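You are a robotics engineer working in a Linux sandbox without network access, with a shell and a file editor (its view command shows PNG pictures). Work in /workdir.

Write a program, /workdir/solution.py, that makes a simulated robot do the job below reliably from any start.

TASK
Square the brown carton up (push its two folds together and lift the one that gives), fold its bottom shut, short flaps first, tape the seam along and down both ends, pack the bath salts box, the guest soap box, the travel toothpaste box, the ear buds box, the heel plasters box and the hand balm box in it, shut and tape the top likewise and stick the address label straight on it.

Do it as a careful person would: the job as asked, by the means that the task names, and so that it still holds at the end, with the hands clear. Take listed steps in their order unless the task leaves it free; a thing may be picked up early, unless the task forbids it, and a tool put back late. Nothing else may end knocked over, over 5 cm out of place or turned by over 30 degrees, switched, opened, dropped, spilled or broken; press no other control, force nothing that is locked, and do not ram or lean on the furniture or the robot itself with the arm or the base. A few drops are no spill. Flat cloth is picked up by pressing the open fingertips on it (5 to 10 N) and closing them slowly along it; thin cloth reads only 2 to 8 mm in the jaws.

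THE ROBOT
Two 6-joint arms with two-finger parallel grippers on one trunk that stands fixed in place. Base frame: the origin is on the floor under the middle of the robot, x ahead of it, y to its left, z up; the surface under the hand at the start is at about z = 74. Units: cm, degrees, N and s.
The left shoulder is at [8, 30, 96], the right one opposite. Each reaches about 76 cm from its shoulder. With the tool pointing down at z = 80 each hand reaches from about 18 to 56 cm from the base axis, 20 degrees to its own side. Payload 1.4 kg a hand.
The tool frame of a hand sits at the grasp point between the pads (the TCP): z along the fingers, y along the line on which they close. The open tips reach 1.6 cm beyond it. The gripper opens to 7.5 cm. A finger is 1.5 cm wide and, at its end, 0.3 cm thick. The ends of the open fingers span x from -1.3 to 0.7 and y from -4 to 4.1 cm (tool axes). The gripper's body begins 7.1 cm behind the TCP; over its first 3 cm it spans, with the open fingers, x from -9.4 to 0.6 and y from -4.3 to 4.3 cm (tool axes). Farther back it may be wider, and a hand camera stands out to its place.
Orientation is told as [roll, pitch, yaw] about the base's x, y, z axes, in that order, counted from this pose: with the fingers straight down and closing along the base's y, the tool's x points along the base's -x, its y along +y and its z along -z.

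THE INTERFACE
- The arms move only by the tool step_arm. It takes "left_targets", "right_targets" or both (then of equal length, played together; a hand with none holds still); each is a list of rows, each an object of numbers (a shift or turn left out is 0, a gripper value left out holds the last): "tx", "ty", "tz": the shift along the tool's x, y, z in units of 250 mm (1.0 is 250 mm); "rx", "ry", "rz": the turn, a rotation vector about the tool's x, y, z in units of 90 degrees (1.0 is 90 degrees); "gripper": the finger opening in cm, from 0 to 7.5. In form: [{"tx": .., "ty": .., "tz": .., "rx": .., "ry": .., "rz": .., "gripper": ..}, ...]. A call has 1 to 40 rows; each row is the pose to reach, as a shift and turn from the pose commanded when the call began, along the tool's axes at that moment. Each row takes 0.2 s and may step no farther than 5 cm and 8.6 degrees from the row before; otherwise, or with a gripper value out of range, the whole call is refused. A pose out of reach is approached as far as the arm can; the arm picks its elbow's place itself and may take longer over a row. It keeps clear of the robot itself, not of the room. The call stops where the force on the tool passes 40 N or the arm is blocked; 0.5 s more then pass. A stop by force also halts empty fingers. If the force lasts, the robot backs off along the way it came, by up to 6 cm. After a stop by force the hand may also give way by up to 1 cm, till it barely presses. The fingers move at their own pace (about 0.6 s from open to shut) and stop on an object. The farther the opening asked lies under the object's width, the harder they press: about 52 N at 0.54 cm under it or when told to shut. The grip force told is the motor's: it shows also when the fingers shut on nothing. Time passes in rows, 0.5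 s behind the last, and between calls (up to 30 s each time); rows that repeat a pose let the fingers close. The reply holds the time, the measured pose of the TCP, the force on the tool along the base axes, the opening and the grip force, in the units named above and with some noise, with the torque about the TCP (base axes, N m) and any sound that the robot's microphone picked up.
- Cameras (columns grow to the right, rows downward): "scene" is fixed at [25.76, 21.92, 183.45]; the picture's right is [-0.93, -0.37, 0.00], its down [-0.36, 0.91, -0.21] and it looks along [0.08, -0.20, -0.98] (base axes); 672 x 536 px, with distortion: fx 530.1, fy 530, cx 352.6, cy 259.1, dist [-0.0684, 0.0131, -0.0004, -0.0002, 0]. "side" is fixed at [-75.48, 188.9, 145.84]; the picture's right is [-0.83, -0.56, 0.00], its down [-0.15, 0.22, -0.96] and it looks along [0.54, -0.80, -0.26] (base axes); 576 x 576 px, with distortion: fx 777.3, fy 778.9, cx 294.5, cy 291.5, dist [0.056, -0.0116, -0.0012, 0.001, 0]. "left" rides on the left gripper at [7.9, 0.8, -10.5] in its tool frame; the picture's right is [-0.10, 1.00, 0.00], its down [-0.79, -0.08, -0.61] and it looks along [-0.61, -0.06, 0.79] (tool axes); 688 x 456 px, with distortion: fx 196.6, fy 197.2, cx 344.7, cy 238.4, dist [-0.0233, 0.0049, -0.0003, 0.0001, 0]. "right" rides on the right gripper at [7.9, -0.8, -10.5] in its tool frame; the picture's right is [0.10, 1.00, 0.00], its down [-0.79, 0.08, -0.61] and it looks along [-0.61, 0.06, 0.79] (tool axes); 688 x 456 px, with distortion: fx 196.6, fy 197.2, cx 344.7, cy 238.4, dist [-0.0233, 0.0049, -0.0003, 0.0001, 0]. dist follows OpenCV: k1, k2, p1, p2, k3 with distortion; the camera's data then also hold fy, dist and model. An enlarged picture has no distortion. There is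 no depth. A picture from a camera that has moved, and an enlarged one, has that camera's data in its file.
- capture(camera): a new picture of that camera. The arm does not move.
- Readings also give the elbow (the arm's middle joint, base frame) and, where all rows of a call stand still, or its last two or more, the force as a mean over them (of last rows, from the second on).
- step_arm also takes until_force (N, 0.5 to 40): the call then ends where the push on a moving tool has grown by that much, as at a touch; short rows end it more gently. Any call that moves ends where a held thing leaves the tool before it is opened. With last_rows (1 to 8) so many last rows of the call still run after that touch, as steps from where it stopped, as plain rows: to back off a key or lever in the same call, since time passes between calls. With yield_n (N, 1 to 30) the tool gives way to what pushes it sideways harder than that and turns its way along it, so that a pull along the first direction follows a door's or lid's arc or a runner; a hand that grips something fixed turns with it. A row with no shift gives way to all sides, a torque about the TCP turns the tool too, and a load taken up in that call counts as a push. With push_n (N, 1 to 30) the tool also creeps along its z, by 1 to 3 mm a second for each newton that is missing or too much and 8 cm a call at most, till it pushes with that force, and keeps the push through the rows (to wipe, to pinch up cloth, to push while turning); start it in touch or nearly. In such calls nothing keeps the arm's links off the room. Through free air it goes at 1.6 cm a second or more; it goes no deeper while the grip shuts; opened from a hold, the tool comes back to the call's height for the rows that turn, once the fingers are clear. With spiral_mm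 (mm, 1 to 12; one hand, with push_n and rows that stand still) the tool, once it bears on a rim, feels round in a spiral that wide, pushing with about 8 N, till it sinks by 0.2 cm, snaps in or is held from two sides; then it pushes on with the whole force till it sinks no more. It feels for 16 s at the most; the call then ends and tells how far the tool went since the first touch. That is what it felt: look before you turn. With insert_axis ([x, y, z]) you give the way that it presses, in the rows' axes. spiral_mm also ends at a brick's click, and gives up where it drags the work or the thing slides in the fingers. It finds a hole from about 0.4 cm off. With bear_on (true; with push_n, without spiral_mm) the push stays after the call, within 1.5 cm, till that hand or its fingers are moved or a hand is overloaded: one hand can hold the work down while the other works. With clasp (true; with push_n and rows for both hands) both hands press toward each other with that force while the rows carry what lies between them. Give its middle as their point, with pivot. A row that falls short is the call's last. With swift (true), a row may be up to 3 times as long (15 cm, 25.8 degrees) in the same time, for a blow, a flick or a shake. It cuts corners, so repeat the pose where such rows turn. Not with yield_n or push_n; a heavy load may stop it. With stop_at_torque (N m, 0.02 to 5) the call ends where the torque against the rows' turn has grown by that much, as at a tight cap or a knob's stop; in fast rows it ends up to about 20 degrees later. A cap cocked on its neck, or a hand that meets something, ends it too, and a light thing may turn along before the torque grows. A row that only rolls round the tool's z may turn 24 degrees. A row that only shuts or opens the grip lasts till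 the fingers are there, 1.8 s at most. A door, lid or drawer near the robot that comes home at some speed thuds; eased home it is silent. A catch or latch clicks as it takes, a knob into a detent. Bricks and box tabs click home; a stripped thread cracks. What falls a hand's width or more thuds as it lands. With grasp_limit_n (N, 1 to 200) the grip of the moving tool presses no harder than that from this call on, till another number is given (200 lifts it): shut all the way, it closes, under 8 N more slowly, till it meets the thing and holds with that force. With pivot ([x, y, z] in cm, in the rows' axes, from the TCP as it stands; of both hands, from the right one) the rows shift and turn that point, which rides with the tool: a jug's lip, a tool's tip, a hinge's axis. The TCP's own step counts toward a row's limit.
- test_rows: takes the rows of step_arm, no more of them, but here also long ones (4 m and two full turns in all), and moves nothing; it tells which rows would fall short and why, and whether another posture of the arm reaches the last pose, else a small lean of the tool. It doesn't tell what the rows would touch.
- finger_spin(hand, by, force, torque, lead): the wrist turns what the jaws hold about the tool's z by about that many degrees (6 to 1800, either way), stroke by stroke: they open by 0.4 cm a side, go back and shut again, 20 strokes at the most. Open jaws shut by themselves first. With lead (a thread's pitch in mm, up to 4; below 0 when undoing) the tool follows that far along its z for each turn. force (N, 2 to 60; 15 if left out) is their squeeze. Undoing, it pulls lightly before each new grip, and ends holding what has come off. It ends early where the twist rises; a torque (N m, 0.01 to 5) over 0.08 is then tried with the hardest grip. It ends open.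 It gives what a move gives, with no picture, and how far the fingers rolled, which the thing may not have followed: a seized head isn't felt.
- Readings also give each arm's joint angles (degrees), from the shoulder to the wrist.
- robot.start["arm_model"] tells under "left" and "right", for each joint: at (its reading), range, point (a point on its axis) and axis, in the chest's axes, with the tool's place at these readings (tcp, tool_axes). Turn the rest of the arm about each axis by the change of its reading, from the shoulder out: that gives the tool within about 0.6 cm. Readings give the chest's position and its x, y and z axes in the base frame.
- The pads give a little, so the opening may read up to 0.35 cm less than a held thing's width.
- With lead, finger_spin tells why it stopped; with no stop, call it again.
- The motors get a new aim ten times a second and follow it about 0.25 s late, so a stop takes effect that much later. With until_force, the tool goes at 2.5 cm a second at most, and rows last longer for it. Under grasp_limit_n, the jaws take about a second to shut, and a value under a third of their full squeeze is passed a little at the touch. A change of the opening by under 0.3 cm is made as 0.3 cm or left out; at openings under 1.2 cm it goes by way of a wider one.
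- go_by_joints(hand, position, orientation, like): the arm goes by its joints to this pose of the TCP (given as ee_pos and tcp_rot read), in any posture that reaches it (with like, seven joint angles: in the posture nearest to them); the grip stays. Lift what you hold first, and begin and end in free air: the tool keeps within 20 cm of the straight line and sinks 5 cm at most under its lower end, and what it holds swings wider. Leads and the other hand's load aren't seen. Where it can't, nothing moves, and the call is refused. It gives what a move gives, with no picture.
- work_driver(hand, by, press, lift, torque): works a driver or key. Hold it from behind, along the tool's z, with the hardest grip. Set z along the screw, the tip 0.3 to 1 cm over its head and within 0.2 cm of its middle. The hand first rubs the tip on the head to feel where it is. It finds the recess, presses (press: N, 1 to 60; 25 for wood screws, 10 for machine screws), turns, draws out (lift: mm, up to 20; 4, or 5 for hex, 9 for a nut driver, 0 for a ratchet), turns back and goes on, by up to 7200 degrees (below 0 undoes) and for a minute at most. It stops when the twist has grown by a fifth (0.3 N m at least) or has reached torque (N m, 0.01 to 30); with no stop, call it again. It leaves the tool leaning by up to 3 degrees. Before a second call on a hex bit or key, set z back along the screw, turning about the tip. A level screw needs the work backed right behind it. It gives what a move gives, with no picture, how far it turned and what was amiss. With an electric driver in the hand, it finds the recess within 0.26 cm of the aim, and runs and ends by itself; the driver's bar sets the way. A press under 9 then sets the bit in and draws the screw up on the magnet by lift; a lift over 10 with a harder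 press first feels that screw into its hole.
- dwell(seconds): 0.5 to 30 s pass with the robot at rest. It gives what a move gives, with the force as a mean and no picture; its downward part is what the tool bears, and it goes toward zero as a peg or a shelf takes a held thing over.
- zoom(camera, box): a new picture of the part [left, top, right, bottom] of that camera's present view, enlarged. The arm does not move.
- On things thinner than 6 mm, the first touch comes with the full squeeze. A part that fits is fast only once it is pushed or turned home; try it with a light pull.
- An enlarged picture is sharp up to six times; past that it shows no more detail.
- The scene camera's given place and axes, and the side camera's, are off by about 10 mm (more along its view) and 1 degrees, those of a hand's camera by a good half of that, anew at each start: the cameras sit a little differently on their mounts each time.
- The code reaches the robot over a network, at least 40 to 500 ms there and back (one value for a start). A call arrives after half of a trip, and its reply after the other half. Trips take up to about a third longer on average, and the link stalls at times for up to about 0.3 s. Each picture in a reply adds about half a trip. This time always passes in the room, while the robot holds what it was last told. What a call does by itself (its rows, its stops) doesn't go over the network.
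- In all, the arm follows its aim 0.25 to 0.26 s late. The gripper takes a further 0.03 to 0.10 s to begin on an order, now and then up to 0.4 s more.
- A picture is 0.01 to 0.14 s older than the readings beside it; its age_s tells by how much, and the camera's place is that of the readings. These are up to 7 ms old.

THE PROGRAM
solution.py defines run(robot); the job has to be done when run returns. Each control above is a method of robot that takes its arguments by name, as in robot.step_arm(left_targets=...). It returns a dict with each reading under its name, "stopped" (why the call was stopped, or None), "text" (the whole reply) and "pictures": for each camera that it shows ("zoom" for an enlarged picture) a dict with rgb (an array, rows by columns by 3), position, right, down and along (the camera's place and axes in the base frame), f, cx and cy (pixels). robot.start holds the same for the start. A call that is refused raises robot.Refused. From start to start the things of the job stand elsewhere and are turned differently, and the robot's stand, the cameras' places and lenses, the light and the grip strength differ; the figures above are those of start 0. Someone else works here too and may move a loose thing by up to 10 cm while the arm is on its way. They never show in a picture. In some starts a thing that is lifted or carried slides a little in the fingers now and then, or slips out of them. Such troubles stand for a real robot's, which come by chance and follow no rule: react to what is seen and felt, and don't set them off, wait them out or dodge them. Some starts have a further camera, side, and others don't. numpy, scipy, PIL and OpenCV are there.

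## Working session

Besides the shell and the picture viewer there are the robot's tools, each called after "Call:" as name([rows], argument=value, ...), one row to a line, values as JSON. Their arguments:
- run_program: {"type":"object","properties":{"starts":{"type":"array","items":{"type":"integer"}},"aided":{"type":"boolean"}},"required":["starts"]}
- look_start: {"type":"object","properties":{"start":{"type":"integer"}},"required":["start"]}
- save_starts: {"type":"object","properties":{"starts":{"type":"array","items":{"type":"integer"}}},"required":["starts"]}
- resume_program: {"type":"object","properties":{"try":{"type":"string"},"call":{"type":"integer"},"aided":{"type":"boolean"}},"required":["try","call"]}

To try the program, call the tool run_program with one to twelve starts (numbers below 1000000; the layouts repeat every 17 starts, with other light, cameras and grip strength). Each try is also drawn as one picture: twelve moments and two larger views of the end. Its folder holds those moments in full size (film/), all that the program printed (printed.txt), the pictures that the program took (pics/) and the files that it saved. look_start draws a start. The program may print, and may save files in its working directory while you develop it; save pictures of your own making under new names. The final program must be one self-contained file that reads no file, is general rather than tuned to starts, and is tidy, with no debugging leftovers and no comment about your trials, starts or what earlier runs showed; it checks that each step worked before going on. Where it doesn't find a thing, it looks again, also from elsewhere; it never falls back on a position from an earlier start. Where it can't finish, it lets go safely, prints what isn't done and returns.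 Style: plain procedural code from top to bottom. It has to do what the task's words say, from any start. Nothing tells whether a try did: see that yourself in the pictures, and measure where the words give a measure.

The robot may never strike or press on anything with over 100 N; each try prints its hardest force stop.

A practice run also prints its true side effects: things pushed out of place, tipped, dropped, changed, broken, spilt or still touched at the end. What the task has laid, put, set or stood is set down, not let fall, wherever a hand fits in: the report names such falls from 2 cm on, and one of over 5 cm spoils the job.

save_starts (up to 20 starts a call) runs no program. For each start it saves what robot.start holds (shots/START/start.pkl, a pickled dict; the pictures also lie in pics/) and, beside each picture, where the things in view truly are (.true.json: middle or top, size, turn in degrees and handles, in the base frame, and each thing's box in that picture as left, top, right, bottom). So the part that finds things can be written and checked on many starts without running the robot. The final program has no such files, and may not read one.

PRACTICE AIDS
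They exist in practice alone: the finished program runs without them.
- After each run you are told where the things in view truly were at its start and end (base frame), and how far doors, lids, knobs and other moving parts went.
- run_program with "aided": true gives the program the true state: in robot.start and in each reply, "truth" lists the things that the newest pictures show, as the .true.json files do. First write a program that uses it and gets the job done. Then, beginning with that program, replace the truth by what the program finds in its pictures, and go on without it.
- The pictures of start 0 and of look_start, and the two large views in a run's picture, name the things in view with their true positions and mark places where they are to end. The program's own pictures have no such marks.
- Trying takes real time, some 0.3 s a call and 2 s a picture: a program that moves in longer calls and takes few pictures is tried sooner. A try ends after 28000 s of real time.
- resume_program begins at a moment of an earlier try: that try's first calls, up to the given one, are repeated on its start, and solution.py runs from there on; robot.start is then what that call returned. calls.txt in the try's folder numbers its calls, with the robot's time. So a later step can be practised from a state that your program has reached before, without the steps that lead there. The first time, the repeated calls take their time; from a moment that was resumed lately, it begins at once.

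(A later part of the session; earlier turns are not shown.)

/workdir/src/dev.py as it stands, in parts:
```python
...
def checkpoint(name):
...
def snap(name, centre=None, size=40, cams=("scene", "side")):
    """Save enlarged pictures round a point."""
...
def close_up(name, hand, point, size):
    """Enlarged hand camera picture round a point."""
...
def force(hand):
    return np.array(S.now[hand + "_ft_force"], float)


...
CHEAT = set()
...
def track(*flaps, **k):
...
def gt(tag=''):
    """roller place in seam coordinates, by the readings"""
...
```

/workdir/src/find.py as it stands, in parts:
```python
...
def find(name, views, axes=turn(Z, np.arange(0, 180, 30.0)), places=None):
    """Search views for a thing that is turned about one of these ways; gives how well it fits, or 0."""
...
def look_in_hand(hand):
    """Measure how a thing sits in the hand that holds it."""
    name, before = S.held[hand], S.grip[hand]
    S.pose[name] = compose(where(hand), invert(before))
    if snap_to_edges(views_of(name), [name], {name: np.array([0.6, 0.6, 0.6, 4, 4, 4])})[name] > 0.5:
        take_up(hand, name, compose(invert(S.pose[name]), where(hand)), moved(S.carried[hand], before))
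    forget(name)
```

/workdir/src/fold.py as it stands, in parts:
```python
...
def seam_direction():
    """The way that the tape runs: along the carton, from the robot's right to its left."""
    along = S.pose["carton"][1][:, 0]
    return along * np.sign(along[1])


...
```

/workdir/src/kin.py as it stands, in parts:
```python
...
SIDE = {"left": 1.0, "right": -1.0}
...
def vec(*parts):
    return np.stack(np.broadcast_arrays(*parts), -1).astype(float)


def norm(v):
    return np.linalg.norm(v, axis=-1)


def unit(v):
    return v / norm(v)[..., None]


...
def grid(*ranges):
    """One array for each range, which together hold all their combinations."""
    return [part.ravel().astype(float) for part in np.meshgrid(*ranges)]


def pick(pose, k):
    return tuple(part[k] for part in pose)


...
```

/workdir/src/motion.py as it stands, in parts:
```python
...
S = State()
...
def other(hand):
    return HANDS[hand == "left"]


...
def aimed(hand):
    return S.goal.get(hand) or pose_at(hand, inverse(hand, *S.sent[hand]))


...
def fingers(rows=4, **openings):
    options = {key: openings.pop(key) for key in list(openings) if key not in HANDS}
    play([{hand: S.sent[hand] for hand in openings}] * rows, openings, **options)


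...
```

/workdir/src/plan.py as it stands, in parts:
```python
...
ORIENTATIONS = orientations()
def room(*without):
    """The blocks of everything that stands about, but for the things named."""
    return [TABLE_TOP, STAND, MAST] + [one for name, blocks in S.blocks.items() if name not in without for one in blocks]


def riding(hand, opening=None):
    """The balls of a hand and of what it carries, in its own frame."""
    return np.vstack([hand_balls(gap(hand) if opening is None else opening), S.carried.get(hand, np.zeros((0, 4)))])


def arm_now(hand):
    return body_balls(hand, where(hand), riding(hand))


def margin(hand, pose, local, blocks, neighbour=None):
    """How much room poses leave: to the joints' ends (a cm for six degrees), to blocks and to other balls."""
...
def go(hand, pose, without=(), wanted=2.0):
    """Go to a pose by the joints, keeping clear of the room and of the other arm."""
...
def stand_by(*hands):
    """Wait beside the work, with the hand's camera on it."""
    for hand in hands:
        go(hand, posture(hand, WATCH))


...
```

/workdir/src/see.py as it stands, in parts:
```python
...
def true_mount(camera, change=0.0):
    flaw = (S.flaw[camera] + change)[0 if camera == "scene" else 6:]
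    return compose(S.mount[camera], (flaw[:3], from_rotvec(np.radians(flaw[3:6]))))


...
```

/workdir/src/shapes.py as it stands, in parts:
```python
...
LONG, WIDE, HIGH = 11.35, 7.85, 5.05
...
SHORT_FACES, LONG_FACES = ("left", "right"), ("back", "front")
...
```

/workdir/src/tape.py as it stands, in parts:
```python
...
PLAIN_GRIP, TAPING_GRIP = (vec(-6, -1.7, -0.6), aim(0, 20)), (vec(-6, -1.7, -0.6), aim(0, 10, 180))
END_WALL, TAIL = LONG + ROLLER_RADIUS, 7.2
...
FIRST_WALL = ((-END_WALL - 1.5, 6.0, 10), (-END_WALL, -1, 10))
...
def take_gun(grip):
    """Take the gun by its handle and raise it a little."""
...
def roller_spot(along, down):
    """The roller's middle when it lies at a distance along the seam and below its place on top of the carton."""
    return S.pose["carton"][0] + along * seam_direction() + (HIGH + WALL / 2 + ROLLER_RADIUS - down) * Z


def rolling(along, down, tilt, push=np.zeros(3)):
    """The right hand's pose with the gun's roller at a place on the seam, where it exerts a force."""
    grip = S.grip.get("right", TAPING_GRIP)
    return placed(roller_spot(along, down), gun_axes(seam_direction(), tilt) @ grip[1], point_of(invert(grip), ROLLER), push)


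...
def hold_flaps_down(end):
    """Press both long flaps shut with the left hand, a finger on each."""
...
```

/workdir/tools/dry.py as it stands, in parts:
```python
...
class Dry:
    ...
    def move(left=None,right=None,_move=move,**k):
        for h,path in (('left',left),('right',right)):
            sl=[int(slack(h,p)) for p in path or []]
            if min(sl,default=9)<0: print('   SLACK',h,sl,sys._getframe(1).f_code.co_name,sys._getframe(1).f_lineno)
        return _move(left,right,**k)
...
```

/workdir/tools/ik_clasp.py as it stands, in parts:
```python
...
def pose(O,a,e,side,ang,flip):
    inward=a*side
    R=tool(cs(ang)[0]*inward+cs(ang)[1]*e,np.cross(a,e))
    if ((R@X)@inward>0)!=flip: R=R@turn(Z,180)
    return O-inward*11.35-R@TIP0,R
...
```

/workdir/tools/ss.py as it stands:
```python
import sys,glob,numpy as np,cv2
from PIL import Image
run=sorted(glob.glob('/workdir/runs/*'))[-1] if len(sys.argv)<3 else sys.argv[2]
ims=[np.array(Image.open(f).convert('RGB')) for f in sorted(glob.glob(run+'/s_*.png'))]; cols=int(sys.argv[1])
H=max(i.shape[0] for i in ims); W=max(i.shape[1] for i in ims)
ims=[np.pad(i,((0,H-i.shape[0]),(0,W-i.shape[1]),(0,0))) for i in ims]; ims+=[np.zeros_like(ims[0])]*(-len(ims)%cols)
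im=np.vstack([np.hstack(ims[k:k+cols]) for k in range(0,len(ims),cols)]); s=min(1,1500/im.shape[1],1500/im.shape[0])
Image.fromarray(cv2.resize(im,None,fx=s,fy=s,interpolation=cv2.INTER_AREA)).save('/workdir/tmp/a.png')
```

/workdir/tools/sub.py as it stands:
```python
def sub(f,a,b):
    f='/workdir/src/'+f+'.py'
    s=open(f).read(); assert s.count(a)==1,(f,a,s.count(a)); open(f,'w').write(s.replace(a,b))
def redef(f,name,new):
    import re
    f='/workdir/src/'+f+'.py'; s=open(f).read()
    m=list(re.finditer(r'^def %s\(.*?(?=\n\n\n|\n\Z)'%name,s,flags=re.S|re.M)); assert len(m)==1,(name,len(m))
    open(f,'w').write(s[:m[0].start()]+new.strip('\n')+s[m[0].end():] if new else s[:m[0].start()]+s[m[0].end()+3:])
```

View /workdir/runs/093_start5/film.png

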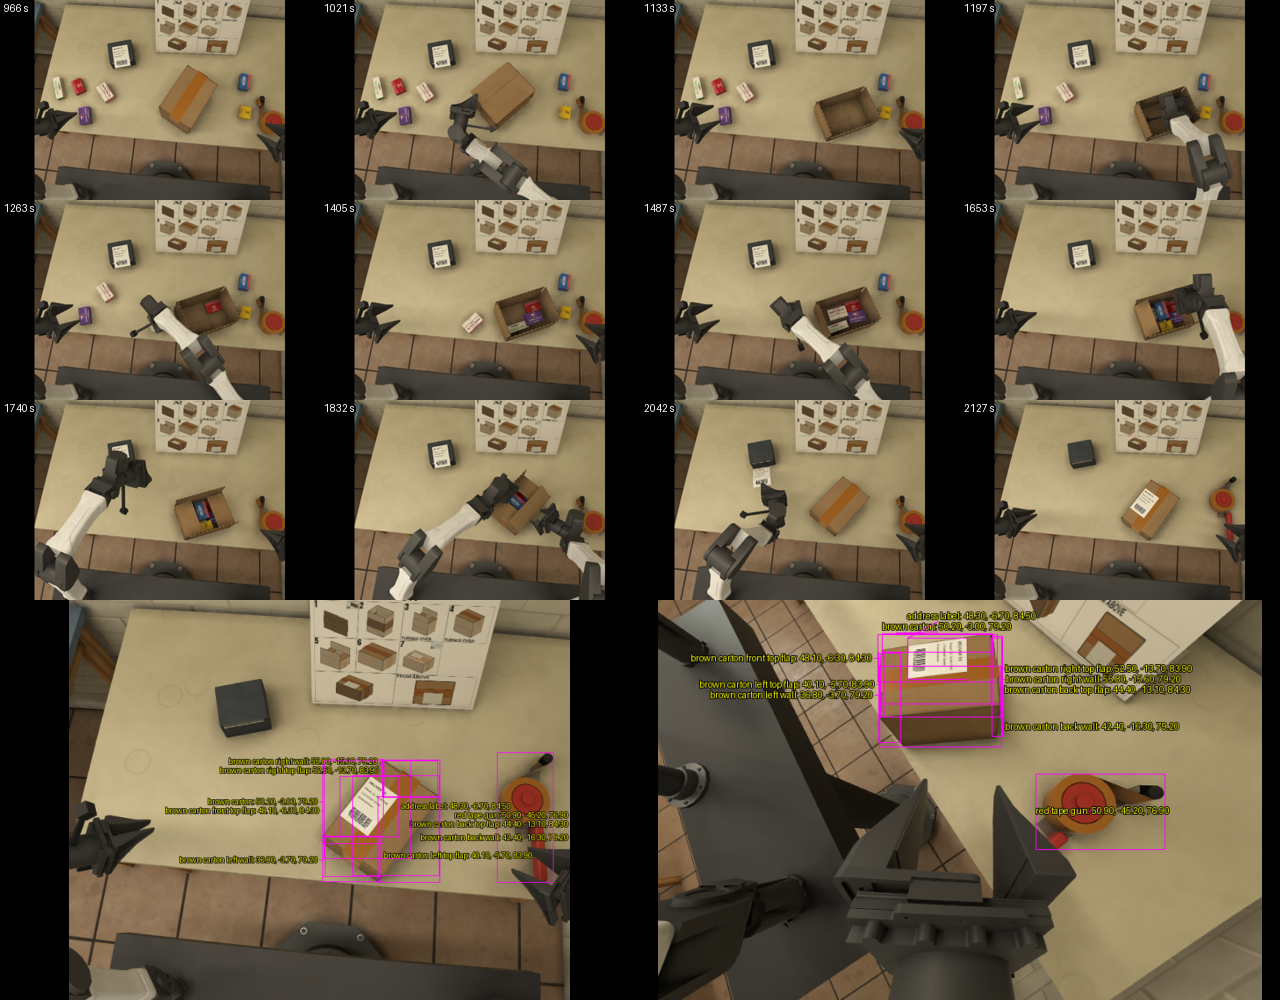

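```bash
cd /workdir && cat src/find.py
```

```text
# ---------------------------------------------------------------- finding things and calibrating

def thing(colours, parts, height, width=5.0, round=(), solid=None, anchor=np.zeros(3)):
    """Its colours and parts, the height of its frame, the width and middle of its patch of colour, and the blocks to keep clear of."""
    return SimpleNamespace(colours=colours, parts=parts, height=height, width=width, round=round, solid=solid or parts, anchor=anchor)


BOX_SIZES = {"heel plasters box": (7.5, 5.0, 2.4), "travel toothpaste box": (11.5, 3.4, 2.8), "guest soap box": (8.2, 5.2, 3.0),
             "bath salts box": (8.8, 5.2, 4.0), "hand balm box": (5.6, 4.8, 4.0), "ear buds box": (7.8, 4.8, 3.8)}
BOX_COLOURS = ("red pink", "white green", "purple", "white pink", "yellow", "blue pink")
LABEL = block((0, 0, 0), (3.8, 5.7, 0.02))
THINGS = {
    "carton": thing("brown tape", carton_shape(90.0, (0.0,) * 8), TABLE + 0.62, 25),
    "leaflet": thing("white brown tape", [block((0, -2.95, 0), (21, 0.2, 14.85), turn(X, -26.8))], 87.3),
    "gun": thing("red tape", [block((-9, -1.7, -0.4), (6.35, 1.1, 2.1)), block((3.6, 0.9, 0.1), (5.3, 5.3, 2.4)),
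                              block((3.6, 0.9, 2.55), (3.65, 3.65, 0.05)), block((14.17, -5.05, 0.1), (1.2, 1.2, 2.6))], 76.9, 10,
                 round=(1, 2, 3), anchor=vec(3.6, 0.9, 0)),
    "label": thing("white", [LABEL], 81.5, 8, solid=[LABEL, block((0, 2.6, -3.8), (6, 5.9, 3.7))]),
    **{name: thing(colours, [block((0, 0, 0), np.array(size) / 2)], TABLE + size[2] / 2)
       for (name, size), colours in zip(BOX_SIZES.items(), BOX_COLOURS)}}
ON_TABLE = np.array([1.0, 1, 0, 0, 0, 4])
FLAW_SPREAD = {"scene": np.array([0.7, 0.7, 2.0, 0.8, 0.8, 0.8]),
               **{hand: np.array([0.4, 0.4, 0.5, 2.2, 1.5, 3.5, 0.4, 0.4, 1.1, 0.4, 0.4, 0.4, 0.2, 0.25, 0.3, 0.2, 0.4, 0]) for hand in HANDS}}
UNKNOWN = [block((70, 0, 78), (52, 80, 4.5)), block((75, 0, 90), (15, 60, 14))]
# Postures of the left arm from which its camera sees the table; the right arm takes their mirror images.
SURVEY = np.array([(35, 6, 152, -50, 70, 86), (8, 28, 120, 75, 65, -99), (25, 30, 102, 76, 56, 54), (-45, 44, 74, 77, -19, 73),
                   (-44, 57, 47, 69, -23, 108), (-51, 54, 37, 75, -34, -91), (-64, 14, 158, -75, -27, -99), (-66, -1, 158, -40, -76, 47)], float)


def note(name, pose):
    if name == "carton":
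        note_carton(pose)
    else:
        S.pose[name], S.blocks[name] = pose[:2], blocks_at(pose, THINGS[name].solid)


def forget(name):
    if name in S.pose:
        S.former[name] = S.pose.pop(name)
    for key in CARTON_PARTS if name == "carton" else [name]:
        S.blocks.pop(key, None)


def surroundings(name, by=3.0):
    """Points round a thing, that far out."""
    return (corners_of(name)[:, None] + by * vec(*grid((-1, 1), (-1, 1), (-0.3, 0.3)))).reshape(-1, 3)


def without_others(view, name):
    """A view with all known things but one left out."""
    taken = sum((silhouette(view, known, corners_of(known))[0] for known in THINGS if known in S.pose and known != name), np.uint8(~view.free))
    return SimpleNamespace(**{**vars(view), "free": view.free & (cv2.dilate(taken, np.ones((2, 2))) == 0)})


def colour_votes(views, places, colours):
    """For each place of a grid, in how many views it has one of these colours and in how many it is in sight."""
    votes = 0
    for view in views:
        pixels, depth = project(view.coarse, view_pose(view), places)
        layers = np.dstack([share_of(view, colours) * view.free, view.free])
        votes = votes + cv2.remap(layers, pixels.astype(np.float32), None, cv2.INTER_LINEAR) * (depth > 5)[..., None]
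    return votes


def patches(views, name):
    """Places where the views have a patch of a thing's colours."""
    places = vec(*np.meshgrid(np.arange(10, 92), np.arange(-72, 72)), THINGS[name].height)
    votes = colour_votes(views, places, THINGS[name].colours)
    near, wide = (cv2.GaussianBlur(votes[..., 0] / (votes[..., 1] + 0.2), (0, 0), k * THINGS[name].width) for k in (0.35, 1.0))
    peaks = (near - wide == cv2.dilate(near - wide, np.ones((5, 5)))) & (near - wide > 0.04)
    return places[peaks][np.argsort((wide - near)[peaks])[:6]]


def quality_of(views, name):
    quality, in_sight = likeness(views, name)
    return quality @ in_sight / (in_sight.sum() + 0.05)


def find(name, views, axes=turn(Z, np.arange(0, 180, 30.0)), places=None):
    """Search views for a thing that is turned about one of these ways; gives how well it fits, or 0."""
    whole, views, tries, results = views, [without_others(view, name) for view in views], [], [(0, None)]
    for place, R in itertools.product(patches(views, name) if places is None else places, axes):
        S.pose[name] = place - R @ THINGS[name].anchor, R
        tries.append((outline_score(views, [name]), S.pose[name]))
    starts = []
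    for _, S.pose[name] in sorted(tries, key=lambda one: -one[0])[:4]:
        climb(lambda changes: outline_score(views, [name], changes), name, 2 * ON_TABLE)
        starts.append(S.pose[name])
    if name in S.former:
        starts += [(S.former[name][0], turn(Z, by) @ S.former[name][1]) for by in ((0, 90) if name in BOX_SIZES else (0,))]
    for S.pose[name] in starts:
        if quality_of(views, name) > 0.2:
            edges = snap_to_edges(whole, [name], {name: 3 * ON_TABLE}, (1.5, 1.2, 0.8, 0.5, 0.35, 0.35))[name]
            fit = quality_of(views, name) + 2 * edges
            results.append((fit * (fit > 1.3), S.pose[name]))
    fit, pose = max(results, key=lambda one: one[0])
    S.pose.pop(name, None)
    if fit:
        note(name, pose)
    else:
        forget(name)
    return fit


def flat_axes(heading):
    """The carton's axes when it lies on its front wall with its bottom to the robot."""
    along = toward(heading)
    return axes_of(along, -Z, np.cross(along, -Z))


HINTS = {"carton": [flat_axes(np.arange(-135, -44, 15.0))], "label": [turn(Z, np.arange(-150, -29, 30.0))],
         "leaflet": [turn(Z, vec(-90)), vec(*grid(np.arange(66, 100, 6), np.arange(-30, 31, 10), 87.3))],
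         "gun": [turn(Z, np.arange(0, 360, 20.0))]}


def find_all(views):
    """Search views for all things that are not known yet; of the two white boxes, the one that fits better comes first."""
    white = {name: 0 for name in BOX_SIZES if "white" in THINGS[name].colours and name not in S.pose}
    for name in THINGS:
        if name not in S.pose and name not in white:
            find(name, views, *HINTS.get(name, ()))
    for name in white:
        white[name] = find(name, views)
        forget(name)
    for name in sorted(white, key=white.get, reverse=True):
        find(name, views)


def found():
    return [name for name in THINGS if name in S.pose]


def calibrate(scene_views, hand_views):
    """Fit the flaws of arms and cameras and the places of all things to the views; gives the things that fit badly or are missing."""
    def fit_all(*reaches):
        return snap_to_edges(views, found(), {**FLAW_SPREAD, **{name: 3 * ON_TABLE for name in found()}}, reaches)

    views = scene_views + hand_views
    find_all(scene_views)
    if len(found()) < 3:
        return list(THINGS)
    for hand in HANDS:
        own = [view for view in hand_views if view.camera == hand]
        climb(lambda changes: outline_score(own, found(), changes), hand, np.r_[2, 2, 2, 3, 3, 3, np.zeros(12)], 2)
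    shares = fit_all(2.0, 1.6, 1.2, 0.8, 0.5)
    doubtful = ["hand balm box"] + [name for name in THINGS if shares.get(name, 0) < 0.7]
    for _ in range(3):
        for name in doubtful:
            forget(name)
        find_all(views)
        shares = fit_all(1.2, 1.0, 0.8, 0.6, 0.5, 0.35, 0.35)
        doubtful = [name for name in THINGS if shares.get(name, 0) < 0.55]
        if not doubtful:
            break
    dbg(' '.join(f'{k[:2]}{x*100:.0f}' for k, x in shares.items()))
    return doubtful


def survey_poses(hand):
    return [posture(hand, q) for q in SURVEY]


def survey():
    """Look at the table from above and from both hands, to find the things and the flaws of arms and cameras."""
    for name in THINGS:
        forget(name)
    S.blocks["unknown"] = UNKNOWN
    fingers(left=0, right=0)
    park(*sorted(HANDS, key=lambda hand: -abs(where(hand)[0][1])))
    scene_views, hand_views = shoot("scene"), []
    for hand in HANDS:
        for pose in survey_poses(hand):
            go(hand, pose)
            rest()
            hand_views += shoot(hand)
        park(hand)
    del S.blocks["unknown"]
    missing = [name for name in calibrate(scene_views, hand_views) if name not in S.pose]
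    require(not missing, "found no " + ", ".join(missing))
    S.near_edge, S.home = min(corners_of(name)[:, 0].min() for name in THINGS), S.pose["gun"]


def views_of(name):
    """Enlarged views of a thing from all the cameras that face it."""
    return [view for camera in S.wide for view in shoot(camera, surroundings(name))]


def search(name):
    """Find a thing that is not where it was: from here, with the arms out of the way, and then from elsewhere."""
    forget(name)
    views = [view for camera in S.wide for view in shoot(camera)]
    for hand, pose in [(hand, PARK[hand]) for hand in HANDS] + [pair for poses in zip(*map(survey_poses, HANDS)) for pair in zip(HANDS, poses)]:
        if find(name, views, *HINTS.get(name, ())):
            return
        if margin(hand, pose, riding(hand), room(), arm_now(other(hand))) > 1:
            go(hand, pose)
            views += shoot(hand) + (shoot("scene") if pose is PARK[hand] else [])
    raise Trouble(f"the {name} is nowhere to be seen")


def relocate(name):
    """Look anew at a thing that lies on the table; gives the shift and turn by which it was found off."""
    before = S.pose.get(name) or S.former[name]
    if name == "carton":
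        track()
    elif name not in S.pose or snap_to_edges(views_of(name), [name], {name: ON_TABLE})[name] < 0.55:
        search(name)
    return compose(S.pose[name], invert(before))


def stayed(name):
    """Look at a thing that a hand has come near to; gives the small move of it that was seen."""
    before, hands = S.pose[name], dict(S.sent)
    moved_by = relocate(name)
    same = all(S.sent[hand] is hands[hand] for hand in HANDS)
    require(same and norm(S.pose[name][0] - before[0]) < 1.2 and angle_between(S.pose[name][1], before[1]) < 8, f"the {name} has moved")
    return moved_by


def track(*flaps):
    """Look anew at the carton: its place, its shear and the angles of these flaps."""
    views = views_of("carton")
    climb(lambda changes: outline_score(views, ["carton"], changes), "carton", np.r_[1.5 * ON_TABLE, 6.0])
    spread = np.r_[2 * ON_TABLE, 8.0, [15.0 * (flap in flaps) for flap in FLAPS]]
    return snap_to_edges(views, ["carton"], {"carton": spread})["carton"]


def take_up(hand, name, grip, balls):
    forget(name)
    S.held[hand], S.grip[hand], S.carried[hand] = name, grip, moved(balls, invert(grip))


def let_go(hand, pose, opening):
    """Open the fingers from the thing that they have set down at this pose."""
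    name = S.held.pop(hand)
    del S.grip[hand], S.carried[hand]
    note(name, pose)
    fingers(**{hand: opening}, grasp_limit_n=200)


def look_in_hand(hand):
    """Measure how a thing sits in the hand that holds it."""
    name, before = S.held[hand], S.grip[hand]
    S.pose[name] = compose(where(hand), invert(before))
    if snap_to_edges(views_of(name), [name], {name: np.array([0.6, 0.6, 0.6, 4, 4, 4])})[name] > 0.5:
        take_up(hand, name, compose(invert(S.pose[name]), where(hand)), moved(S.carried[hand], before))
    forget(name)
```

```bash
cd /workdir && cat src/see.py
```

```text
# ---------------------------------------------------------------- pictures

# Colours against the table's: log red/green, log green/blue, log brightness, and the spreads of hue and of brightness.
PALETTE = [("table", 0.0, 0.01, -0.08, 0.04, 0.2), ("table", 0.02, 0.05, -0.5, 0.05, 0.25), ("floor", 0.24, 0.0, -0.45, 0.06, 0.4),
           ("dark", -0.07, -0.18, -1.3, 0.09, 0.4), ("white", -0.05, -0.12, 0.15, 0.04, 0.2),
           ("brown", 0.16, 0.17, -0.4, 0.05, 0.3), ("brown", 0.24, 0.28, -1.1, 0.07, 0.4), ("tape", 0.45, 0.65, -0.7, 0.13, 0.4),
           ("red", 1.1, -0.12, -1.4, 0.2, 0.5), ("pink", 0.58, -0.22, -0.75, 0.12, 0.45), ("purple", 0.23, -0.66, -0.85, 0.12, 0.45),
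           ("blue", -0.5, -0.55, -0.75, 0.13, 0.45), ("yellow", 0.14, 1.0, -0.3, 0.16, 0.4), ("green", -0.28, 0.22, -0.45, 0.12, 0.45)]
COARSE = 170
PIXEL_ERROR, EDGE_ERROR = 1.2, 0.15


def told_pose(picture):
    return np.array(picture["position"], float), axes_of(*(unit(np.array(picture[key], float)) for key in ("right", "down", "along")))


def lens_of(picture):
    return np.array([[picture["f"], 0, picture["cx"]], [0, picture.get("fy", picture["f"]), picture["cy"]], [0, 0, 1]], float)


def begin_seeing():
    """Note where the cameras are told to sit: the scene camera in the room, the others on their hands."""
    S.wide = {camera: S.robot.start["pictures"][camera] for camera in ("scene",) + HANDS}
    S.mount = {camera: told_pose(picture) for camera, picture in S.wide.items()}
    S.mount.update({hand: compose(invert(read_pose(hand)), S.mount[hand]) for hand in HANDS})
    S.flaw["scene"], S.white, S.former = np.zeros(6), {}, {}


def true_mount(camera, change=0.0):
    flaw = (S.flaw[camera] + change)[0 if camera == "scene" else 6:]
    return compose(S.mount[camera], (flaw[:3], from_rotvec(np.radians(flaw[3:6]))))


def camera_pose(camera, q, change=0.0):
    mount = true_mount(camera, change)
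    return mount if camera == "scene" else compose(pose_at(camera, q, S.flaw[camera] + change), mount)


def view_pose(view, changes={}):
    flaw = (S.flaw[view.camera] + changes.get(view.camera, 0.0)).tobytes()
    if view.placed[0] != flaw:
        view.placed = flaw, camera_pose(view.camera, view.q, changes.get(view.camera, 0.0))
    return view.placed[1]


def project(lens, pose, points):
    """Pixel places and depths of points."""
    seen = (points - pose[0]) @ pose[1]
    depth = np.maximum(seen[..., 2], 1.0)
    return seen[..., :2] / depth[..., None] * lens.diagonal()[:2] + lens[:2, 2], depth


def rays(lens, pose, pixels):
    return unit(vec(pixels[..., 0], pixels[..., 1], 1) @ np.linalg.inv(lens).T @ pose[1].T)


def hues(logs):
    return vec(logs[..., 0] - logs[..., 1], logs[..., 1] - logs[..., 2], logs[..., 1])


def behind_arms(eye, directions):
    """Which of these rays the robot's arms stop."""
    balls = np.vstack([body_balls(hand, where(hand), hand_balls(gap(hand))) for hand in HANDS])
    distance = norm(balls[:, :3] - eye)
    balls, distance = balls[distance > 6.5], distance[distance > 6.5]
    cone = np.sqrt(1 - np.minimum((balls[:, 3] + 0.3 + 0.015 * distance) / distance, 0.95) ** 2)
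    return (directions @ unit(balls[:, :3] - eye).T > cone).any(-1)


def table_colour(colours, guess):
    """The commonest colour near a guess, or the guess if there is little of it."""
    colour = np.median(colours[colours[:, 1] > np.median(colours[:, 1])], 0) if guess is None else guess
    for _ in range(5):
        weights = np.exp(-((hues(colours - colour) / (0.04, 0.04, 0.3)) ** 2).sum(1) / 2) + 1e-9
        if weights.sum() < 100:
            break
        colour = np.average(colours, 0, weights)
    return colour


def make_view(camera, picture):
    """A picture made ready for fitting: its edges, and coarse maps of its colours and of what the arms leave free."""
    rgb, lens = picture["rgb"], lens_of(picture)
    if "dist" in picture:
        rgb = cv2.undistort(rgb, lens, np.array(picture["dist"], float))
    q = None if camera == "scene" else inverse(camera, *compose(told_pose(picture), invert(S.mount[camera])))
    view = SimpleNamespace(camera=camera, q=q, placed=[None], shares={}, lens=lens, rgb=cv2.GaussianBlur(rgb.astype(np.float32), (0, 0), 0.6) + 8)
    scale = COARSE / max(rgb.shape[:2])
    small = cv2.resize(np.log(view.rgb), None, fx=scale, fy=scale, interpolation=cv2.INTER_AREA)
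    view.coarse = np.array([[scale, 0, scale / 2 - 0.5], [0, scale, scale / 2 - 0.5], [0, 0, 1]]) @ lens
    pose = view_pose(view)
    view.rays = rays(view.coarse, pose, vec(*np.indices(small.shape[:2])[::-1]))
    view.free = ~behind_arms(pose[0], view.rays)
    spots = pose[0] + view.rays * (TABLE - pose[0][2]) / np.minimum(view.rays[..., 2:], -0.01)
    on_table = view.free & (abs(spots[..., :2] - (48, 0)) < (14, 60)).all(-1)
    if "dist" in picture:
        S.white[camera] = table_colour(small[on_table], S.white.get(camera, S.white.get("scene")))
    entries = np.array([entry[1:] for entry in PALETTE])
    spreads = entries[:, (3, 3, 4)]
    cost = (((hues(small - S.white[camera])[..., None, :] - entries[:, :3]) / spreads) ** 2).sum(-1) / 2 + np.log(spreads).sum(1)
    odds = np.exp(cost.min(-1, keepdims=True) - cost)
    view.colours = (odds / odds.sum(-1, keepdims=True)).astype(np.float32)
    return view


def shoot(camera, around=None):
    """A list with the camera's view, enlarged round some points if these are given; empty if they lie outside it."""
    if around is None:
        return [make_view(camera, S.robot.capture(camera=camera)["pictures"][camera])]
    q = None if camera == "scene" else inverse(camera, *read_pose(camera))
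    pixels, depth = project(lens_of(S.wide[camera]), camera_pose(camera, q), around)
    size = np.array(S.wide[camera]["rgb"].shape[1::-1])
    middle, half = (pixels.min(0) + pixels.max(0)) / 2, np.maximum(np.ptp(pixels, axis=0) / 2, size / 12)
    low, high = np.clip([middle - half, middle + half], 0, size).astype(int)
    if (high - low).min() < 30 or depth.max() < 5:
        return []
    return [make_view(camera, S.robot.zoom(camera=camera, box=[*map(int, low), *map(int, high)])["pictures"]["zoom"])]


def share_of(view, colours):
    """For each coarse pixel, how sure it is to have one of these colours."""
    if colours not in view.shares:
        view.shares[colours] = view.colours @ np.array([entry[0] in colours for entry in PALETTE], np.float32)
    return view.shares[colours]


# ---------------------------------------------------------------- fitting things to pictures
# A thing is a list of parts, each a block or the cylinder within one. A change of a thing holds a shift and a turn
# in the room's axes, and for the carton also changes of its shear and of its eight flaps; a camera's adds to its flaw.

FLAPS = tuple((face, end) for end in ENDS for face in SHORT_FACES + LONG_FACES)


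@functools.lru_cache(64)
def carton_shape(shear, angles):
    return [one for blocks in carton_parts(dict(zip(FLAPS, angles)), shear).values() for one in blocks]


def changed(name, change):
    """A thing's pose after a change, and the carton's shear and flaps."""
    change = np.r_[change, np.zeros(15)][:15]
    pose = S.pose[name][0] + change[:3], from_rotvec(np.radians(change[3:6])) @ S.pose[name][1]
    folds = S.shear + change[6], tuple(S.flaps.get(flap, 0.0) + more for flap, more in zip(FLAPS, change[7:]))
    return (on_table(pose, carton_shape(*folds)) if name == "carton" else pose, *folds)


def parts_of(name, changes={}):
    """Places, axes and half sizes of a thing's parts."""
    pose, *folds = changed(name, changes.get(name, 0.0))
    places, axes, halves = map(np.array, zip(*(carton_shape(*folds) if name == "carton" else THINGS[name].parts)))
    return (*compose(pose, (places, axes)), halves)


@functools.cache
def wireframe(name):
    """The corners of a thing's parts, and points along their edges with the edge's way and its two faces' normals."""
    corners, samples = [], []
    for k, (_, _, half) in enumerate(THINGS[name].parts):
        sides = 24 if k in THINGS[name].round else 4
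        normals = toward(np.arange(sides) * 360 / sides)
        ring = toward((np.arange(sides) + 0.5) * 360 / sides) / cos_sin(180 / sides)[0] * half
        corners += [(k, *(corner + z * Z)) for corner in ring for z in (-half[2], half[2])]
        edges = [(ring[i - 1] + up * half, ring[i] + up * half, normals[i], up) for i in range(sides) for up in (Z, -Z)]
        edges += [(ring[i - 1] - Z * half, ring[i - 1] + Z * half, normals[i - 1], normals[i]) for i in range(sides)]
        for a, b, first, second in edges:
            count = round(norm(b - a) / 1.0)
            samples += [(k, *(a + (b - a) * (i + 1) / (count + 1)), *unit(b - a), *first, *second) for i in range(count)]
    corners, samples = np.array(corners), np.array(samples)
    return (corners[:, 0].astype(int), corners[:, 1:]), (samples[:, 0].astype(int), *samples[:, 1:].reshape(-1, 4, 3).swapaxes(0, 1))


def corners_of(name, changes={}):
    part, points = wireframe(name)[0]
    return point_of(pick(parts_of(name, changes), part), points)


def silhouette(view, name, corners, changes={}):
    """A coarse mask of a thing, its area with what lies outside the view, and its pixels to a cm."""
    (pixels, depth), part = project(view.coarse, view_pose(view, changes), corners), wireframe(name)[0][0]
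    mask, pixels = np.zeros(view.free.shape, np.uint8), (pixels * 8).astype(np.int32)
    for k in range(part[-1] + 1) if depth.max() > 3 else ():
        cv2.fillConvexPoly(mask, cv2.convexHull(pixels[part == k]), 1, shift=3)
    return mask, cv2.contourArea(cv2.convexHull(pixels)) / 64, view.coarse[0, 0] / depth.mean()


def likeness(views, name, changes={}):
    """For each view, how well a thing's colours fill its outline and end there, and how much of the outline is in sight."""
    corners, results = corners_of(name, changes), []
    for view in views:
        mask, whole, scale = silhouette(view, name, corners, changes)
        width = 2 * max(1, round(min(1.5 * scale, 8))) + 1
        share = share_of(view, THINGS[name].colours)
        inside, ring = share[(mask > 0) & view.free], share[(cv2.dilate(mask, np.ones((width, width), np.uint8)) > mask) & view.free]
        in_sight = min(1.0, len(inside) / (whole + 1)) * min(1.0, whole / 150)
        results.append((inside.mean() - ring.mean(), in_sight) if len(inside) and len(ring) else (0, 0))
    return np.array(results).T


def outline_score(views, names, changes={}):
    return sum((quality - 0.2) @ in_sight for quality, in_sight in (likeness(views, name, changes) for name in names))


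def accept(changes):
    for name, change in changes.items():
        if name in S.flaw:
            S.flaw[name] = S.flaw[name] + change
            continue
        pose, shear, angles = changed(name, change)
        if name == "carton":
            S.shear, S.flaps = shear, dict(zip(FLAPS, angles))
        note(name, pose)


def climb(score, name, steps, rounds=3):
    """Change a thing or camera by ever smaller steps, one number at a time, as long as that raises a score."""
    change = np.zeros(len(steps))
    best = score({name: change})
    for moves in [np.diag(steps)[np.nonzero(steps)] / 2 ** k for k in range(rounds)]:
        for _ in range(8):
            before = best
            for trial in (*moves, *-moves):
                value = score({name: change + trial})
                if value > best:
                    best, change = value, change + trial
            if best == before:
                break
    accept({name: change})
    return best


def obstructed(eye, points, blocks):
    """For each point and block, whether the block lies in the way from the eye to the point."""
    places, axes, halves = blocks
    start = apply(transposed(axes), eye - places)
    way = np.einsum("nj,mjk->nmk", points - eye, axes)
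    way[abs(way) < 1e-9] = 1e-9
    ends = (np.array([-1, 1])[:, None, None, None] * (halves + 0.06) - start) / way
    enter, leave = ends.min(0).max(-1), ends.max(0).min(-1)
    return (enter < leave) & (enter < 1) & (leave > 0)


def edge_points(name, changes={}):
    part, points = wireframe(name)[1][:2]
    return point_of(pick(parts_of(name, changes), part), points)


def edge_profiles(view, name, changes, reach, others):
    """For the points in sight on the outlines of a thing's parts: their numbers, the places across the edge that are
    looked at, the change of colour at each, the edge's normal and the pixels to a cm."""
    pose, parts = view_pose(view, changes), parts_of(name, changes)
    part, points, *directions = wireframe(name)[1]
    points = point_of(pick(parts, part), points)
    way, first, second = (apply(parts[1][part], direction) for direction in directions)
    sight = points - pose[0]
    pixels, depth = project(view.lens, pose, points)
    size = np.array(view.rgb.shape[1::-1])
    faces = np.sum([(normal * sight).sum(1) < 0 for normal in (first, second)], 0)
    shown = (faces == 1) | (faces == 2) & (name in BOX_SIZES)
    k = np.nonzero(shown & (depth > 4) & (abs(pixels - size / 2) < size / 2 - 4).all(1))[0]
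    column, row = (pixels[k] / size * view.free.shape[::-1]).astype(int).T
    k = k[view.free[row, column]]
    hidden = obstructed(pose[0], points[k], [np.concatenate(pair) for pair in zip(parts, others)])
    hidden[np.arange(len(k)), part[k]] = False
    k = k[~hidden.any(1)]
    along = unit(project(view.lens, pose, points[k] + 0.05 * way[k])[0] - pixels[k] + 1e-9)
    normal, scale = along[:, ::-1] * (-1, 1), view.lens[0, 0] / depth[k]
    line = pixels[k, None] + (np.maximum(reach * scale, 3.0)[:, None] * np.linspace(-1, 1, 25))[..., None] * normal[:, None]
    strip = (line + np.array([-0.25, 0, 0.25])[:, None, None, None] * (scale[:, None] * along)[:, None]).astype(np.float32)
    colours = sum(cv2.remap(view.rgb, places, None, cv2.INTER_LINEAR, borderMode=cv2.BORDER_REPLICATE) for places in strip) if len(k) else np.ones((0, 25, 3))
    slope = ndimage.gaussian_filter1d(colours / colours.mean(1, keepdims=True), 1.2, axis=1, order=1, mode="nearest")
    return k, line, norm(hues(slope) * (6.0, 4.5, 1.5)), normal, scale


def others_than(name):
    """The blocks that may hide a thing."""
    blocks = [STAND, MAST] + [one for key, blocks in S.blocks.items() for one in blocks if key != name and not (name == "carton" and key in CARTON_PARTS)]
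    return [np.array(part) for part in zip(*blocks)]


def edge_matches(view, name, changes, reach, others):
    """Where the picture has an edge near each point in sight: its number, the edge's place and normal, and its pixels to a cm."""
    k, line, contrast, normal, scale = edge_profiles(view, name, changes, reach, others)
    peaks = (contrast >= np.roll(contrast, 1, 1)) & (contrast >= np.roll(contrast, -1, 1)) & (contrast > 0.03)
    best = (peaks * contrast / (contrast + 0.15) * (1 - 0.7 * np.linspace(-1, 1, 25) ** 2))[:, 1:-1].argmax(1) + 1
    rows = np.arange(len(k))
    before, at, after = (contrast[rows, best + i] for i in (-1, 0, 1))
    finer = np.clip(0.5 * (before - after) / np.minimum(before - 2 * at + after, -1e-9), -0.5, 0.5)
    found = line[rows, best] + finer[:, None] * (line[:, 1] - line[:, 0])
    return (*pick((k, found, normal, scale), peaks[rows, best]), len(k))


def snap_to_edges(views, names, spreads, reaches=(1.2, 0.8, 0.5, 0.35, 0.35)):
    """Fit the edges of things to those in the views. Spreads tell how far each number of a thing or camera may be off.

    Gives for each thing the share of its edges in sight that were found in their places."""
    changes = {name: np.zeros(len(spread)) for name, spread in spreads.items()}
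    unknowns = [(name, k) for name, spread in spreads.items() for k in np.nonzero(spread)[0]]
    others = {name: others_than(name) for name in names}

    def misses(changes):
        points = {name: edge_points(name, changes) for name in names}
        poses = [view_pose(view, changes) for view in views]
        return np.concatenate([((project(views[i].lens, poses[i], points[name][k])[0] - found) * normal).sum(1) / scale
                               for (i, name), (k, found, normal, scale, _) in matches.items()])

    for reach in reaches:
        matches = {(i, name): edge_matches(view, name, changes, reach, others[name]) for i, view in enumerate(views) for name in names}
        errors = np.concatenate([np.hypot(EDGE_ERROR, PIXEL_ERROR / match[3]) for match in matches.values()])
        miss = misses(changes)
        slopes = np.array([misses({**changes, name: changes[name] + 0.01 * (np.arange(len(changes[name])) == k)}) - miss for name, k in unknowns]).T / 0.01
        firmness = np.array([spreads[name][k] ** -2.0 for name, k in unknowns])
        pull = firmness * [changes[name][k] + (S.flaw[name][k] if name in S.flaw else 0) for name, k in unknowns]
        step = np.zeros(len(unknowns))
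        for _ in range(4):
            weights = 1 / (errors ** 2 * (1 + ((miss + slopes @ step) / np.maximum(reach / 4, errors / 2.5)) ** 2))
            step = -np.linalg.solve(slopes.T * weights @ slopes + np.diag(firmness), slopes.T * weights @ miss + pull)
        for (name, k), more in zip(unknowns, step):
            changes[name][k] += more
    owner = np.concatenate([[name] * len(match[0]) for (_, name), match in matches.items()])
    fine = abs(misses(changes)) < 1.2 * errors
    accept(changes)
    return {name: fine[owner == name].sum() / (10 + sum(match[-1] for key, match in matches.items() if key[1] == name)) for name in names}
```

```bash
cd /workdir && cat >> src/dev.py <<'EOF'


def inspect_ends(tag=''):
    c, t = S.pose['carton'][0], seam_direction()
    snap(tag + '0', c, 34, ('scene',))
    for hand, sign in (('right', -1), ('left', 1)):
        wall = c + sign * LONG * t
        for side, up in ((0, 12), (8, 12), (-8, 12), (12, 16), (-12, 16), (0, 20)):
            eye = wall + sign * 15 * t + up * Z + side * np.cross(Z, t)
            R = ORIENTATIONS[ORIENTATIONS @ vec(-0.61, 0, 0.79) @ unit(wall - eye) > 0.88]
            poses = eye - R @ vec(7.9, 0.8 * SIDE[hand], -10.5), R
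            m = margin(hand, poses, riding(hand), room(), arm_now(other(hand))) - 9 * (R[:, :, 2] @ unit(wall - eye) < 0.96)
            if m.max() > 1.5:
                go(hand, pick(poses, m.argmax())); close_up(tag + hand, hand, wall, 22); stand_by(hand); break
        else:
            close_up(tag + hand, hand, wall, 22)
EOF
cat > exp/i1.py <<'EOF'
def main():
    track(); inspect_ends()
EOF
python3 build.py exp/i1.py runs/093_start5/ck_22.pkl; cat build.py
```

```text
resume runs/093_start5 call 884
#!/usr/bin/env python3
"""build.py exp.py [checkpoint.pkl] -> solution.py (dev build)"""
import sys, os, pickle, base64
parts = [p.strip() for p in open('src/ORDER').read().split()]
src = ''.join(open(f'src/{p}.py').read() for p in parts) + open('src/dev.py').read()
resume = 'None'
if len(sys.argv) > 2:
    raw = open(sys.argv[2], 'rb').read()
    n = pickle.loads(raw)[0]
    print('resume', os.path.dirname(sys.argv[2]), 'call', n)
    resume = f'__import__("base64").b64decode({base64.b64encode(raw)!r})'
src += '\n\n' + open(sys.argv[1]).read()
src += f'''

def run(robot):
    resume = {resume}
    dev_begin(robot, resume)
    if not resume:
        dev_cams(robot)
    try:
        main()
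    except Exception:
        traceback.print_exc(file=__import__("sys").stdout)
    checkpoint("end")
'''
open('solution.py', 'w').write(src)
compile(src, 'solution.py', 'exec')
```

Call:
resume_program(try="runs/093_start5", call=884, aided=true)

```text
start 5: the program ran to its end; ended at 2142 s after 10 calls; force stops 0; side effects: none; picture: runs/094_start5/film.png
truly, at the start (base frame, cm): brown carton middle [50.3, 3.5, 74.2], turned -90.0 degrees; bath salts box middle [52.3, 31.6, 76.0], turned -140.0 degrees; brown carton inside top [45.8, 3.5, 81.8], turned -90.0 degrees; guest soap box middle [43.6, 20.6, 75.5], turned 149.0 degrees; travel toothpaste box middle [70.2, 3.2, 75.4], turned -93.0 degrees; ear buds box middle [60.4, -30.4, 75.9], turned 28.0 degrees; heel plasters box middle [54.5, 46.1, 75.2], turned -149.0 degrees; hand balm box middle [46.7, -31.2, 76.0], turned -75.0 degrees; address label middle [69.8, 25.5, 81.5], turned -74.0 degrees; brown carton back bottom flap middle [41.3, -11.5, 75.1], turned to 0.0 degrees (shut 90.0, open 0.0); brown carton right bottom flap middle [41.7, -15.0, 74.4], turned to -0.0 degrees (shut 90.0, open 0.0); brown carton back wall middle [50.2, -11.5, 75.1], turned to 178.0 degrees (shut 90.0, open 0.0); brown carton front bottom flap middle [41.4, 3.5, 74.2], turned to 0.0 degrees (shut 90.0, open 0.0); brown carton left bottom flap middle [41.8, 7.0, 74.8], turned to 0.0 degrees (shut 90.0, open 0.0); brown carton left wall middle [50.3, 7.0, 74.8], turned to 2.0 degrees (shut 90.0, open 0.0); brown carton back top flap middle [59.1, -11.5, 75.1], turned to 0.0 degrees (shut 90.0, open 0.0)
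truly, at the end (base frame, cm): brown carton middle [50.2, -3.0, 79.2], turned -32.0 degrees; bath salts box middle [46.3, -6.5, 76.6], turned -34.0 degrees; guest soap box middle [51.0, -14.6, 76.2], turned 142.0 degrees; travel toothpaste box middle [40.7, -10.2, 76.2], turned 151.0 degrees; heel plasters box middle [54.2, -10.1, 75.9], turned 145.0 degrees; address label middle [48.3, -6.7, 84.5], turned -123.0 degrees; brown carton back top flap middle [44.4, -13.1, 84.3], turned to 90.2 degrees (shut 90.0, open 0.0); brown carton back wall middle [42.4, -16.3, 79.2], turned to 92.0 degrees (shut 90.0, open 0.0); red tape gun middle [50.9, -45.2, 76.9], turned 3.0 degrees; brown carton right top flap middle [52.5, -13.7, 83.9], turned to 90.0 degrees (shut 90.0, open 0.0); brown carton left top flap middle [40.1, -5.7, 83.9], turned to 90.0 degrees (shut 90.0, open 0.0); brown carton right wall middle [55.8, -15.6, 79.2], turned to 88.0 degrees (shut 90.0, open 0.0); brown carton back bottom flap middle [44.4, -13.1, 74.2], turned to 90.0 degrees (shut 90.0, open 0.0); brown carton front top flap middle [48.1, -6.3, 84.3], turned to 90.3 degrees (shut 90.0, open 0.0); brown carton left wall middle [36.8, -3.7, 79.2], turned to 88.0 degrees (shut 90.0, open 0.0); brown carton left bottom flap middle [40.1, -5.7, 74.5], turned to 89.7 degrees (shut 90.0, open 0.0)
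truly, parts that move: brown carton back bottom flap turns from 90 (shut) to 0 (open) degrees: 0 at the start, 0 to 90.3 on the way, 90 at the end; brown carton right bottom flap turns from 90 (shut) to 0 (open) degrees: -0 at the start, -0 to 90.6 on the way, 89.7 at the end; brown carton back wall turns from 90 (shut) to 0 (open) degrees: 178 at the start, 92 to 178 on the way, 92 at the end; brown carton front bottom flap turns from 90 (shut) to 0 (open) degrees: 0 at the start, 0 to 90.3 on the way, 90 at the end; brown carton left bottom flap turns from 90 (shut) to 0 (open) degrees: 0 at the start, 0 to 90.1 on the way, 89.7 at the end; brown carton left wall turns from 90 (shut) to 0 (open) degrees: 2 at the start, 2 to 88 on the way, 88 at the end; brown carton back top flap turns from 90 (shut) to 0 (open) degrees: 0 at the start, -4.1 to 90.3 on the way, 90.2 at the end; brown carton front top flap turns from 90 (shut) to 0 (open) degrees: -0.1 at the start, -0.1 to 90.3 on the way, 90.3 at the end
887 TRACK true [46.3 -9.7 79.2] hd -32 up [-0. -0.  1.] th 88 bb=90 bt=90 ft=90 lt=90 rt=90 | prior (2.2,-4.0,0.0) hd -5.6 sh 0  | seen (-0.0,-0.1,0.0) hd 0.0 sh -0  0.76
== checkpoint end at call 894 t=2141.6
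```

```bash
cd /workdir && python3 tools/ss.py 3
```

```text
(no output)
```

View /workdir/tmp/a.png

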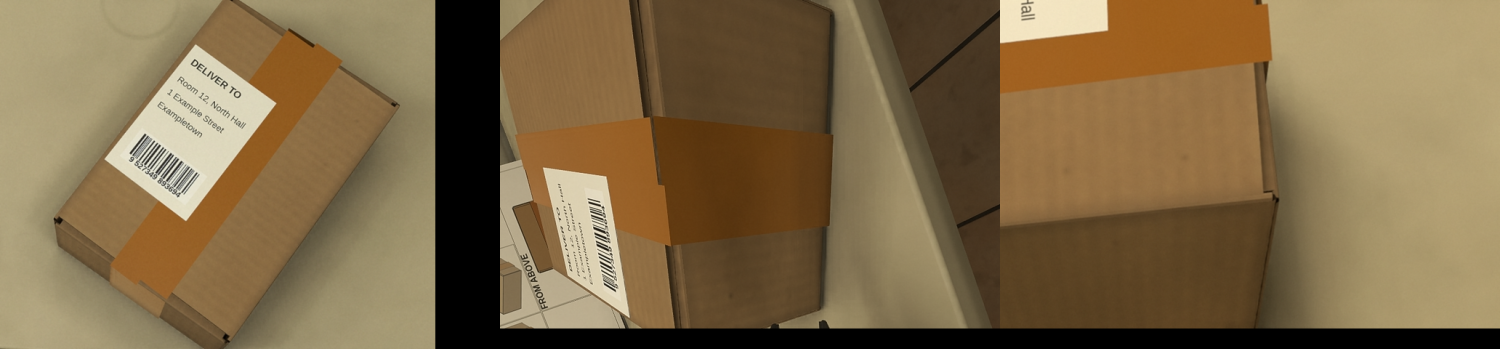

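```bash
cd /workdir && grep -n "snap\|roller" runs/083_start5/printed.txt | cut -c1-120; python3 - <<'EOF'
exec(open('/workdir/tools/sub.py').read())
redef('dev','inspect_ends','''
def inspect_ends(tag=''):
    c, t = S.pose['carton'][0], seam_direction()
    snap(tag + '0', c, 34, ('scene',))
    for hand, sign in (('right', -1), ('left', 1)):
        wall = c + sign * LONG * t
        pose = viewpoint(hand, wall + vec(*grid((0,), (0,), (-4, 4))), sign * t)
        go(hand, pose); close_up(tag + hand, hand, wall, 18); stand_by(hand)
''')
s=open('/workdir/src/find.py').read()
s=s.replace('''def search(name):''','''def viewpoint(hand, points, normal):
    """A pose from which a hand's camera sees points of a surface as squarely as it can, past its own fingers."""
    rng, mount, middle = np.random.default_rng(0), true_mount(hand), points.mean(0)
    eyes = middle + rng.uniform(14, 30, (6000, 1)) * unit(normal + 0.5 * Z + rng.normal(0, 0.5, (6000, 3)))
    R = ORIENTATIONS[rng.integers(len(ORIENTATIONS), size=6000)]
    poses = eyes - R @ mount[0], R
    sight = unit(((points[:, None] - eyes)[..., None, :] @ R @ mount[1])[..., 0, :])
    past = (sight[..., 2] > 0.7) & ((sight[..., 1] < -0.15) | (abs(sight[..., 0]) > 0.4))
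    poses, facing = pick(poses, past.all(0)), unit(eyes - middle)[past.all(0)] @ normal
    margins = margin(hand, poses, riding(hand), room(), arm_now(other(hand)))
    return pick(poses, np.argmax(np.minimum(margins, 3) + facing))


def search(name):''')
open('/workdir/src/find.py','w').write(s)
EOF
cat > exp/t1.py <<'EOF'
def main():
    global play
    CHEAT.add('carton'); S.quiet=1
    _play=play; _roll=roll_tape
    def fine(rows, grip=None, **k):
        if 'right' not in rows[0] or norm(aimed('right')[0]-S.pose['carton'][0])>45: return _play(rows,grip,**k)
        for i in range(0,len(rows),3):
            _play(rows[i:i+3],grip,**k)
            if 'snap' in str(S.now.get('heard')) or i%6==0: print(S.robot.n,gt()[:40],force('right').round(0))
    end='top'
    take_gun(TAPING_GRIP)
    go("right", rolling(-3, -10, 20))
    look_in_hand("right")
    track(*[(face, end) for face in LONG_FACES])
    hold_flaps_down(end)
    go("right", rolling(*FIRST_WALL[0])); checkpoint('a')
    ahead, down, low = 6 * seam_direction(), -6 * Z, FIRST_WALL[0][1]
    play=fine
    move(right=[rolling(-END_WALL, low, 10), rolling(-END_WALL, low, 10, ahead)], step=0.6, hold=3)
    snap('a',roller_spot(-END_WALL,4),24,('scene','right'))
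    move(right=[rolling(-END_WALL, 2.2, 10, ahead), rolling(-END_WALL, 2.2, 10), rolling(-END_WALL - 0.5, -1, 10), rolling(-10.2, -1, 10),
                rolling(-10.2, 0, 10), rolling(-10.2, 0, 10, down), rolling(-7, 0, 10, down)], step=0.6)
    snap('b',roller_spot(-END_WALL,4),24,('scene','right'))
EOF
python3 build.py exp/t1.py runs/093_start5/ck_19.pkl
```

```text
71:378 press roller [-11.7   0.2  -6.8] b=8 C [45.7, -14.6, 86.6] -28.0
74:380 half roller [-0.2  0.   0.2] b=11 C [45.7, -14.6, 86.6] -28.0
77:389 wall roller [12.7 -0.  -2.4] b=58 C [45.7, -14.6, 86.6] -28.0
79:390 down roller [12.3 -0.2 -6.5] b=56 C [45.7, -14.6, 86.6] -28.0
80:  [call 391 heard: snap]
81:391 cut roller [12.6 -1.3 -5.8] b=28 C [45.8, -14.4, 86.6] -28.0
resume runs/093_start5 call 787
```

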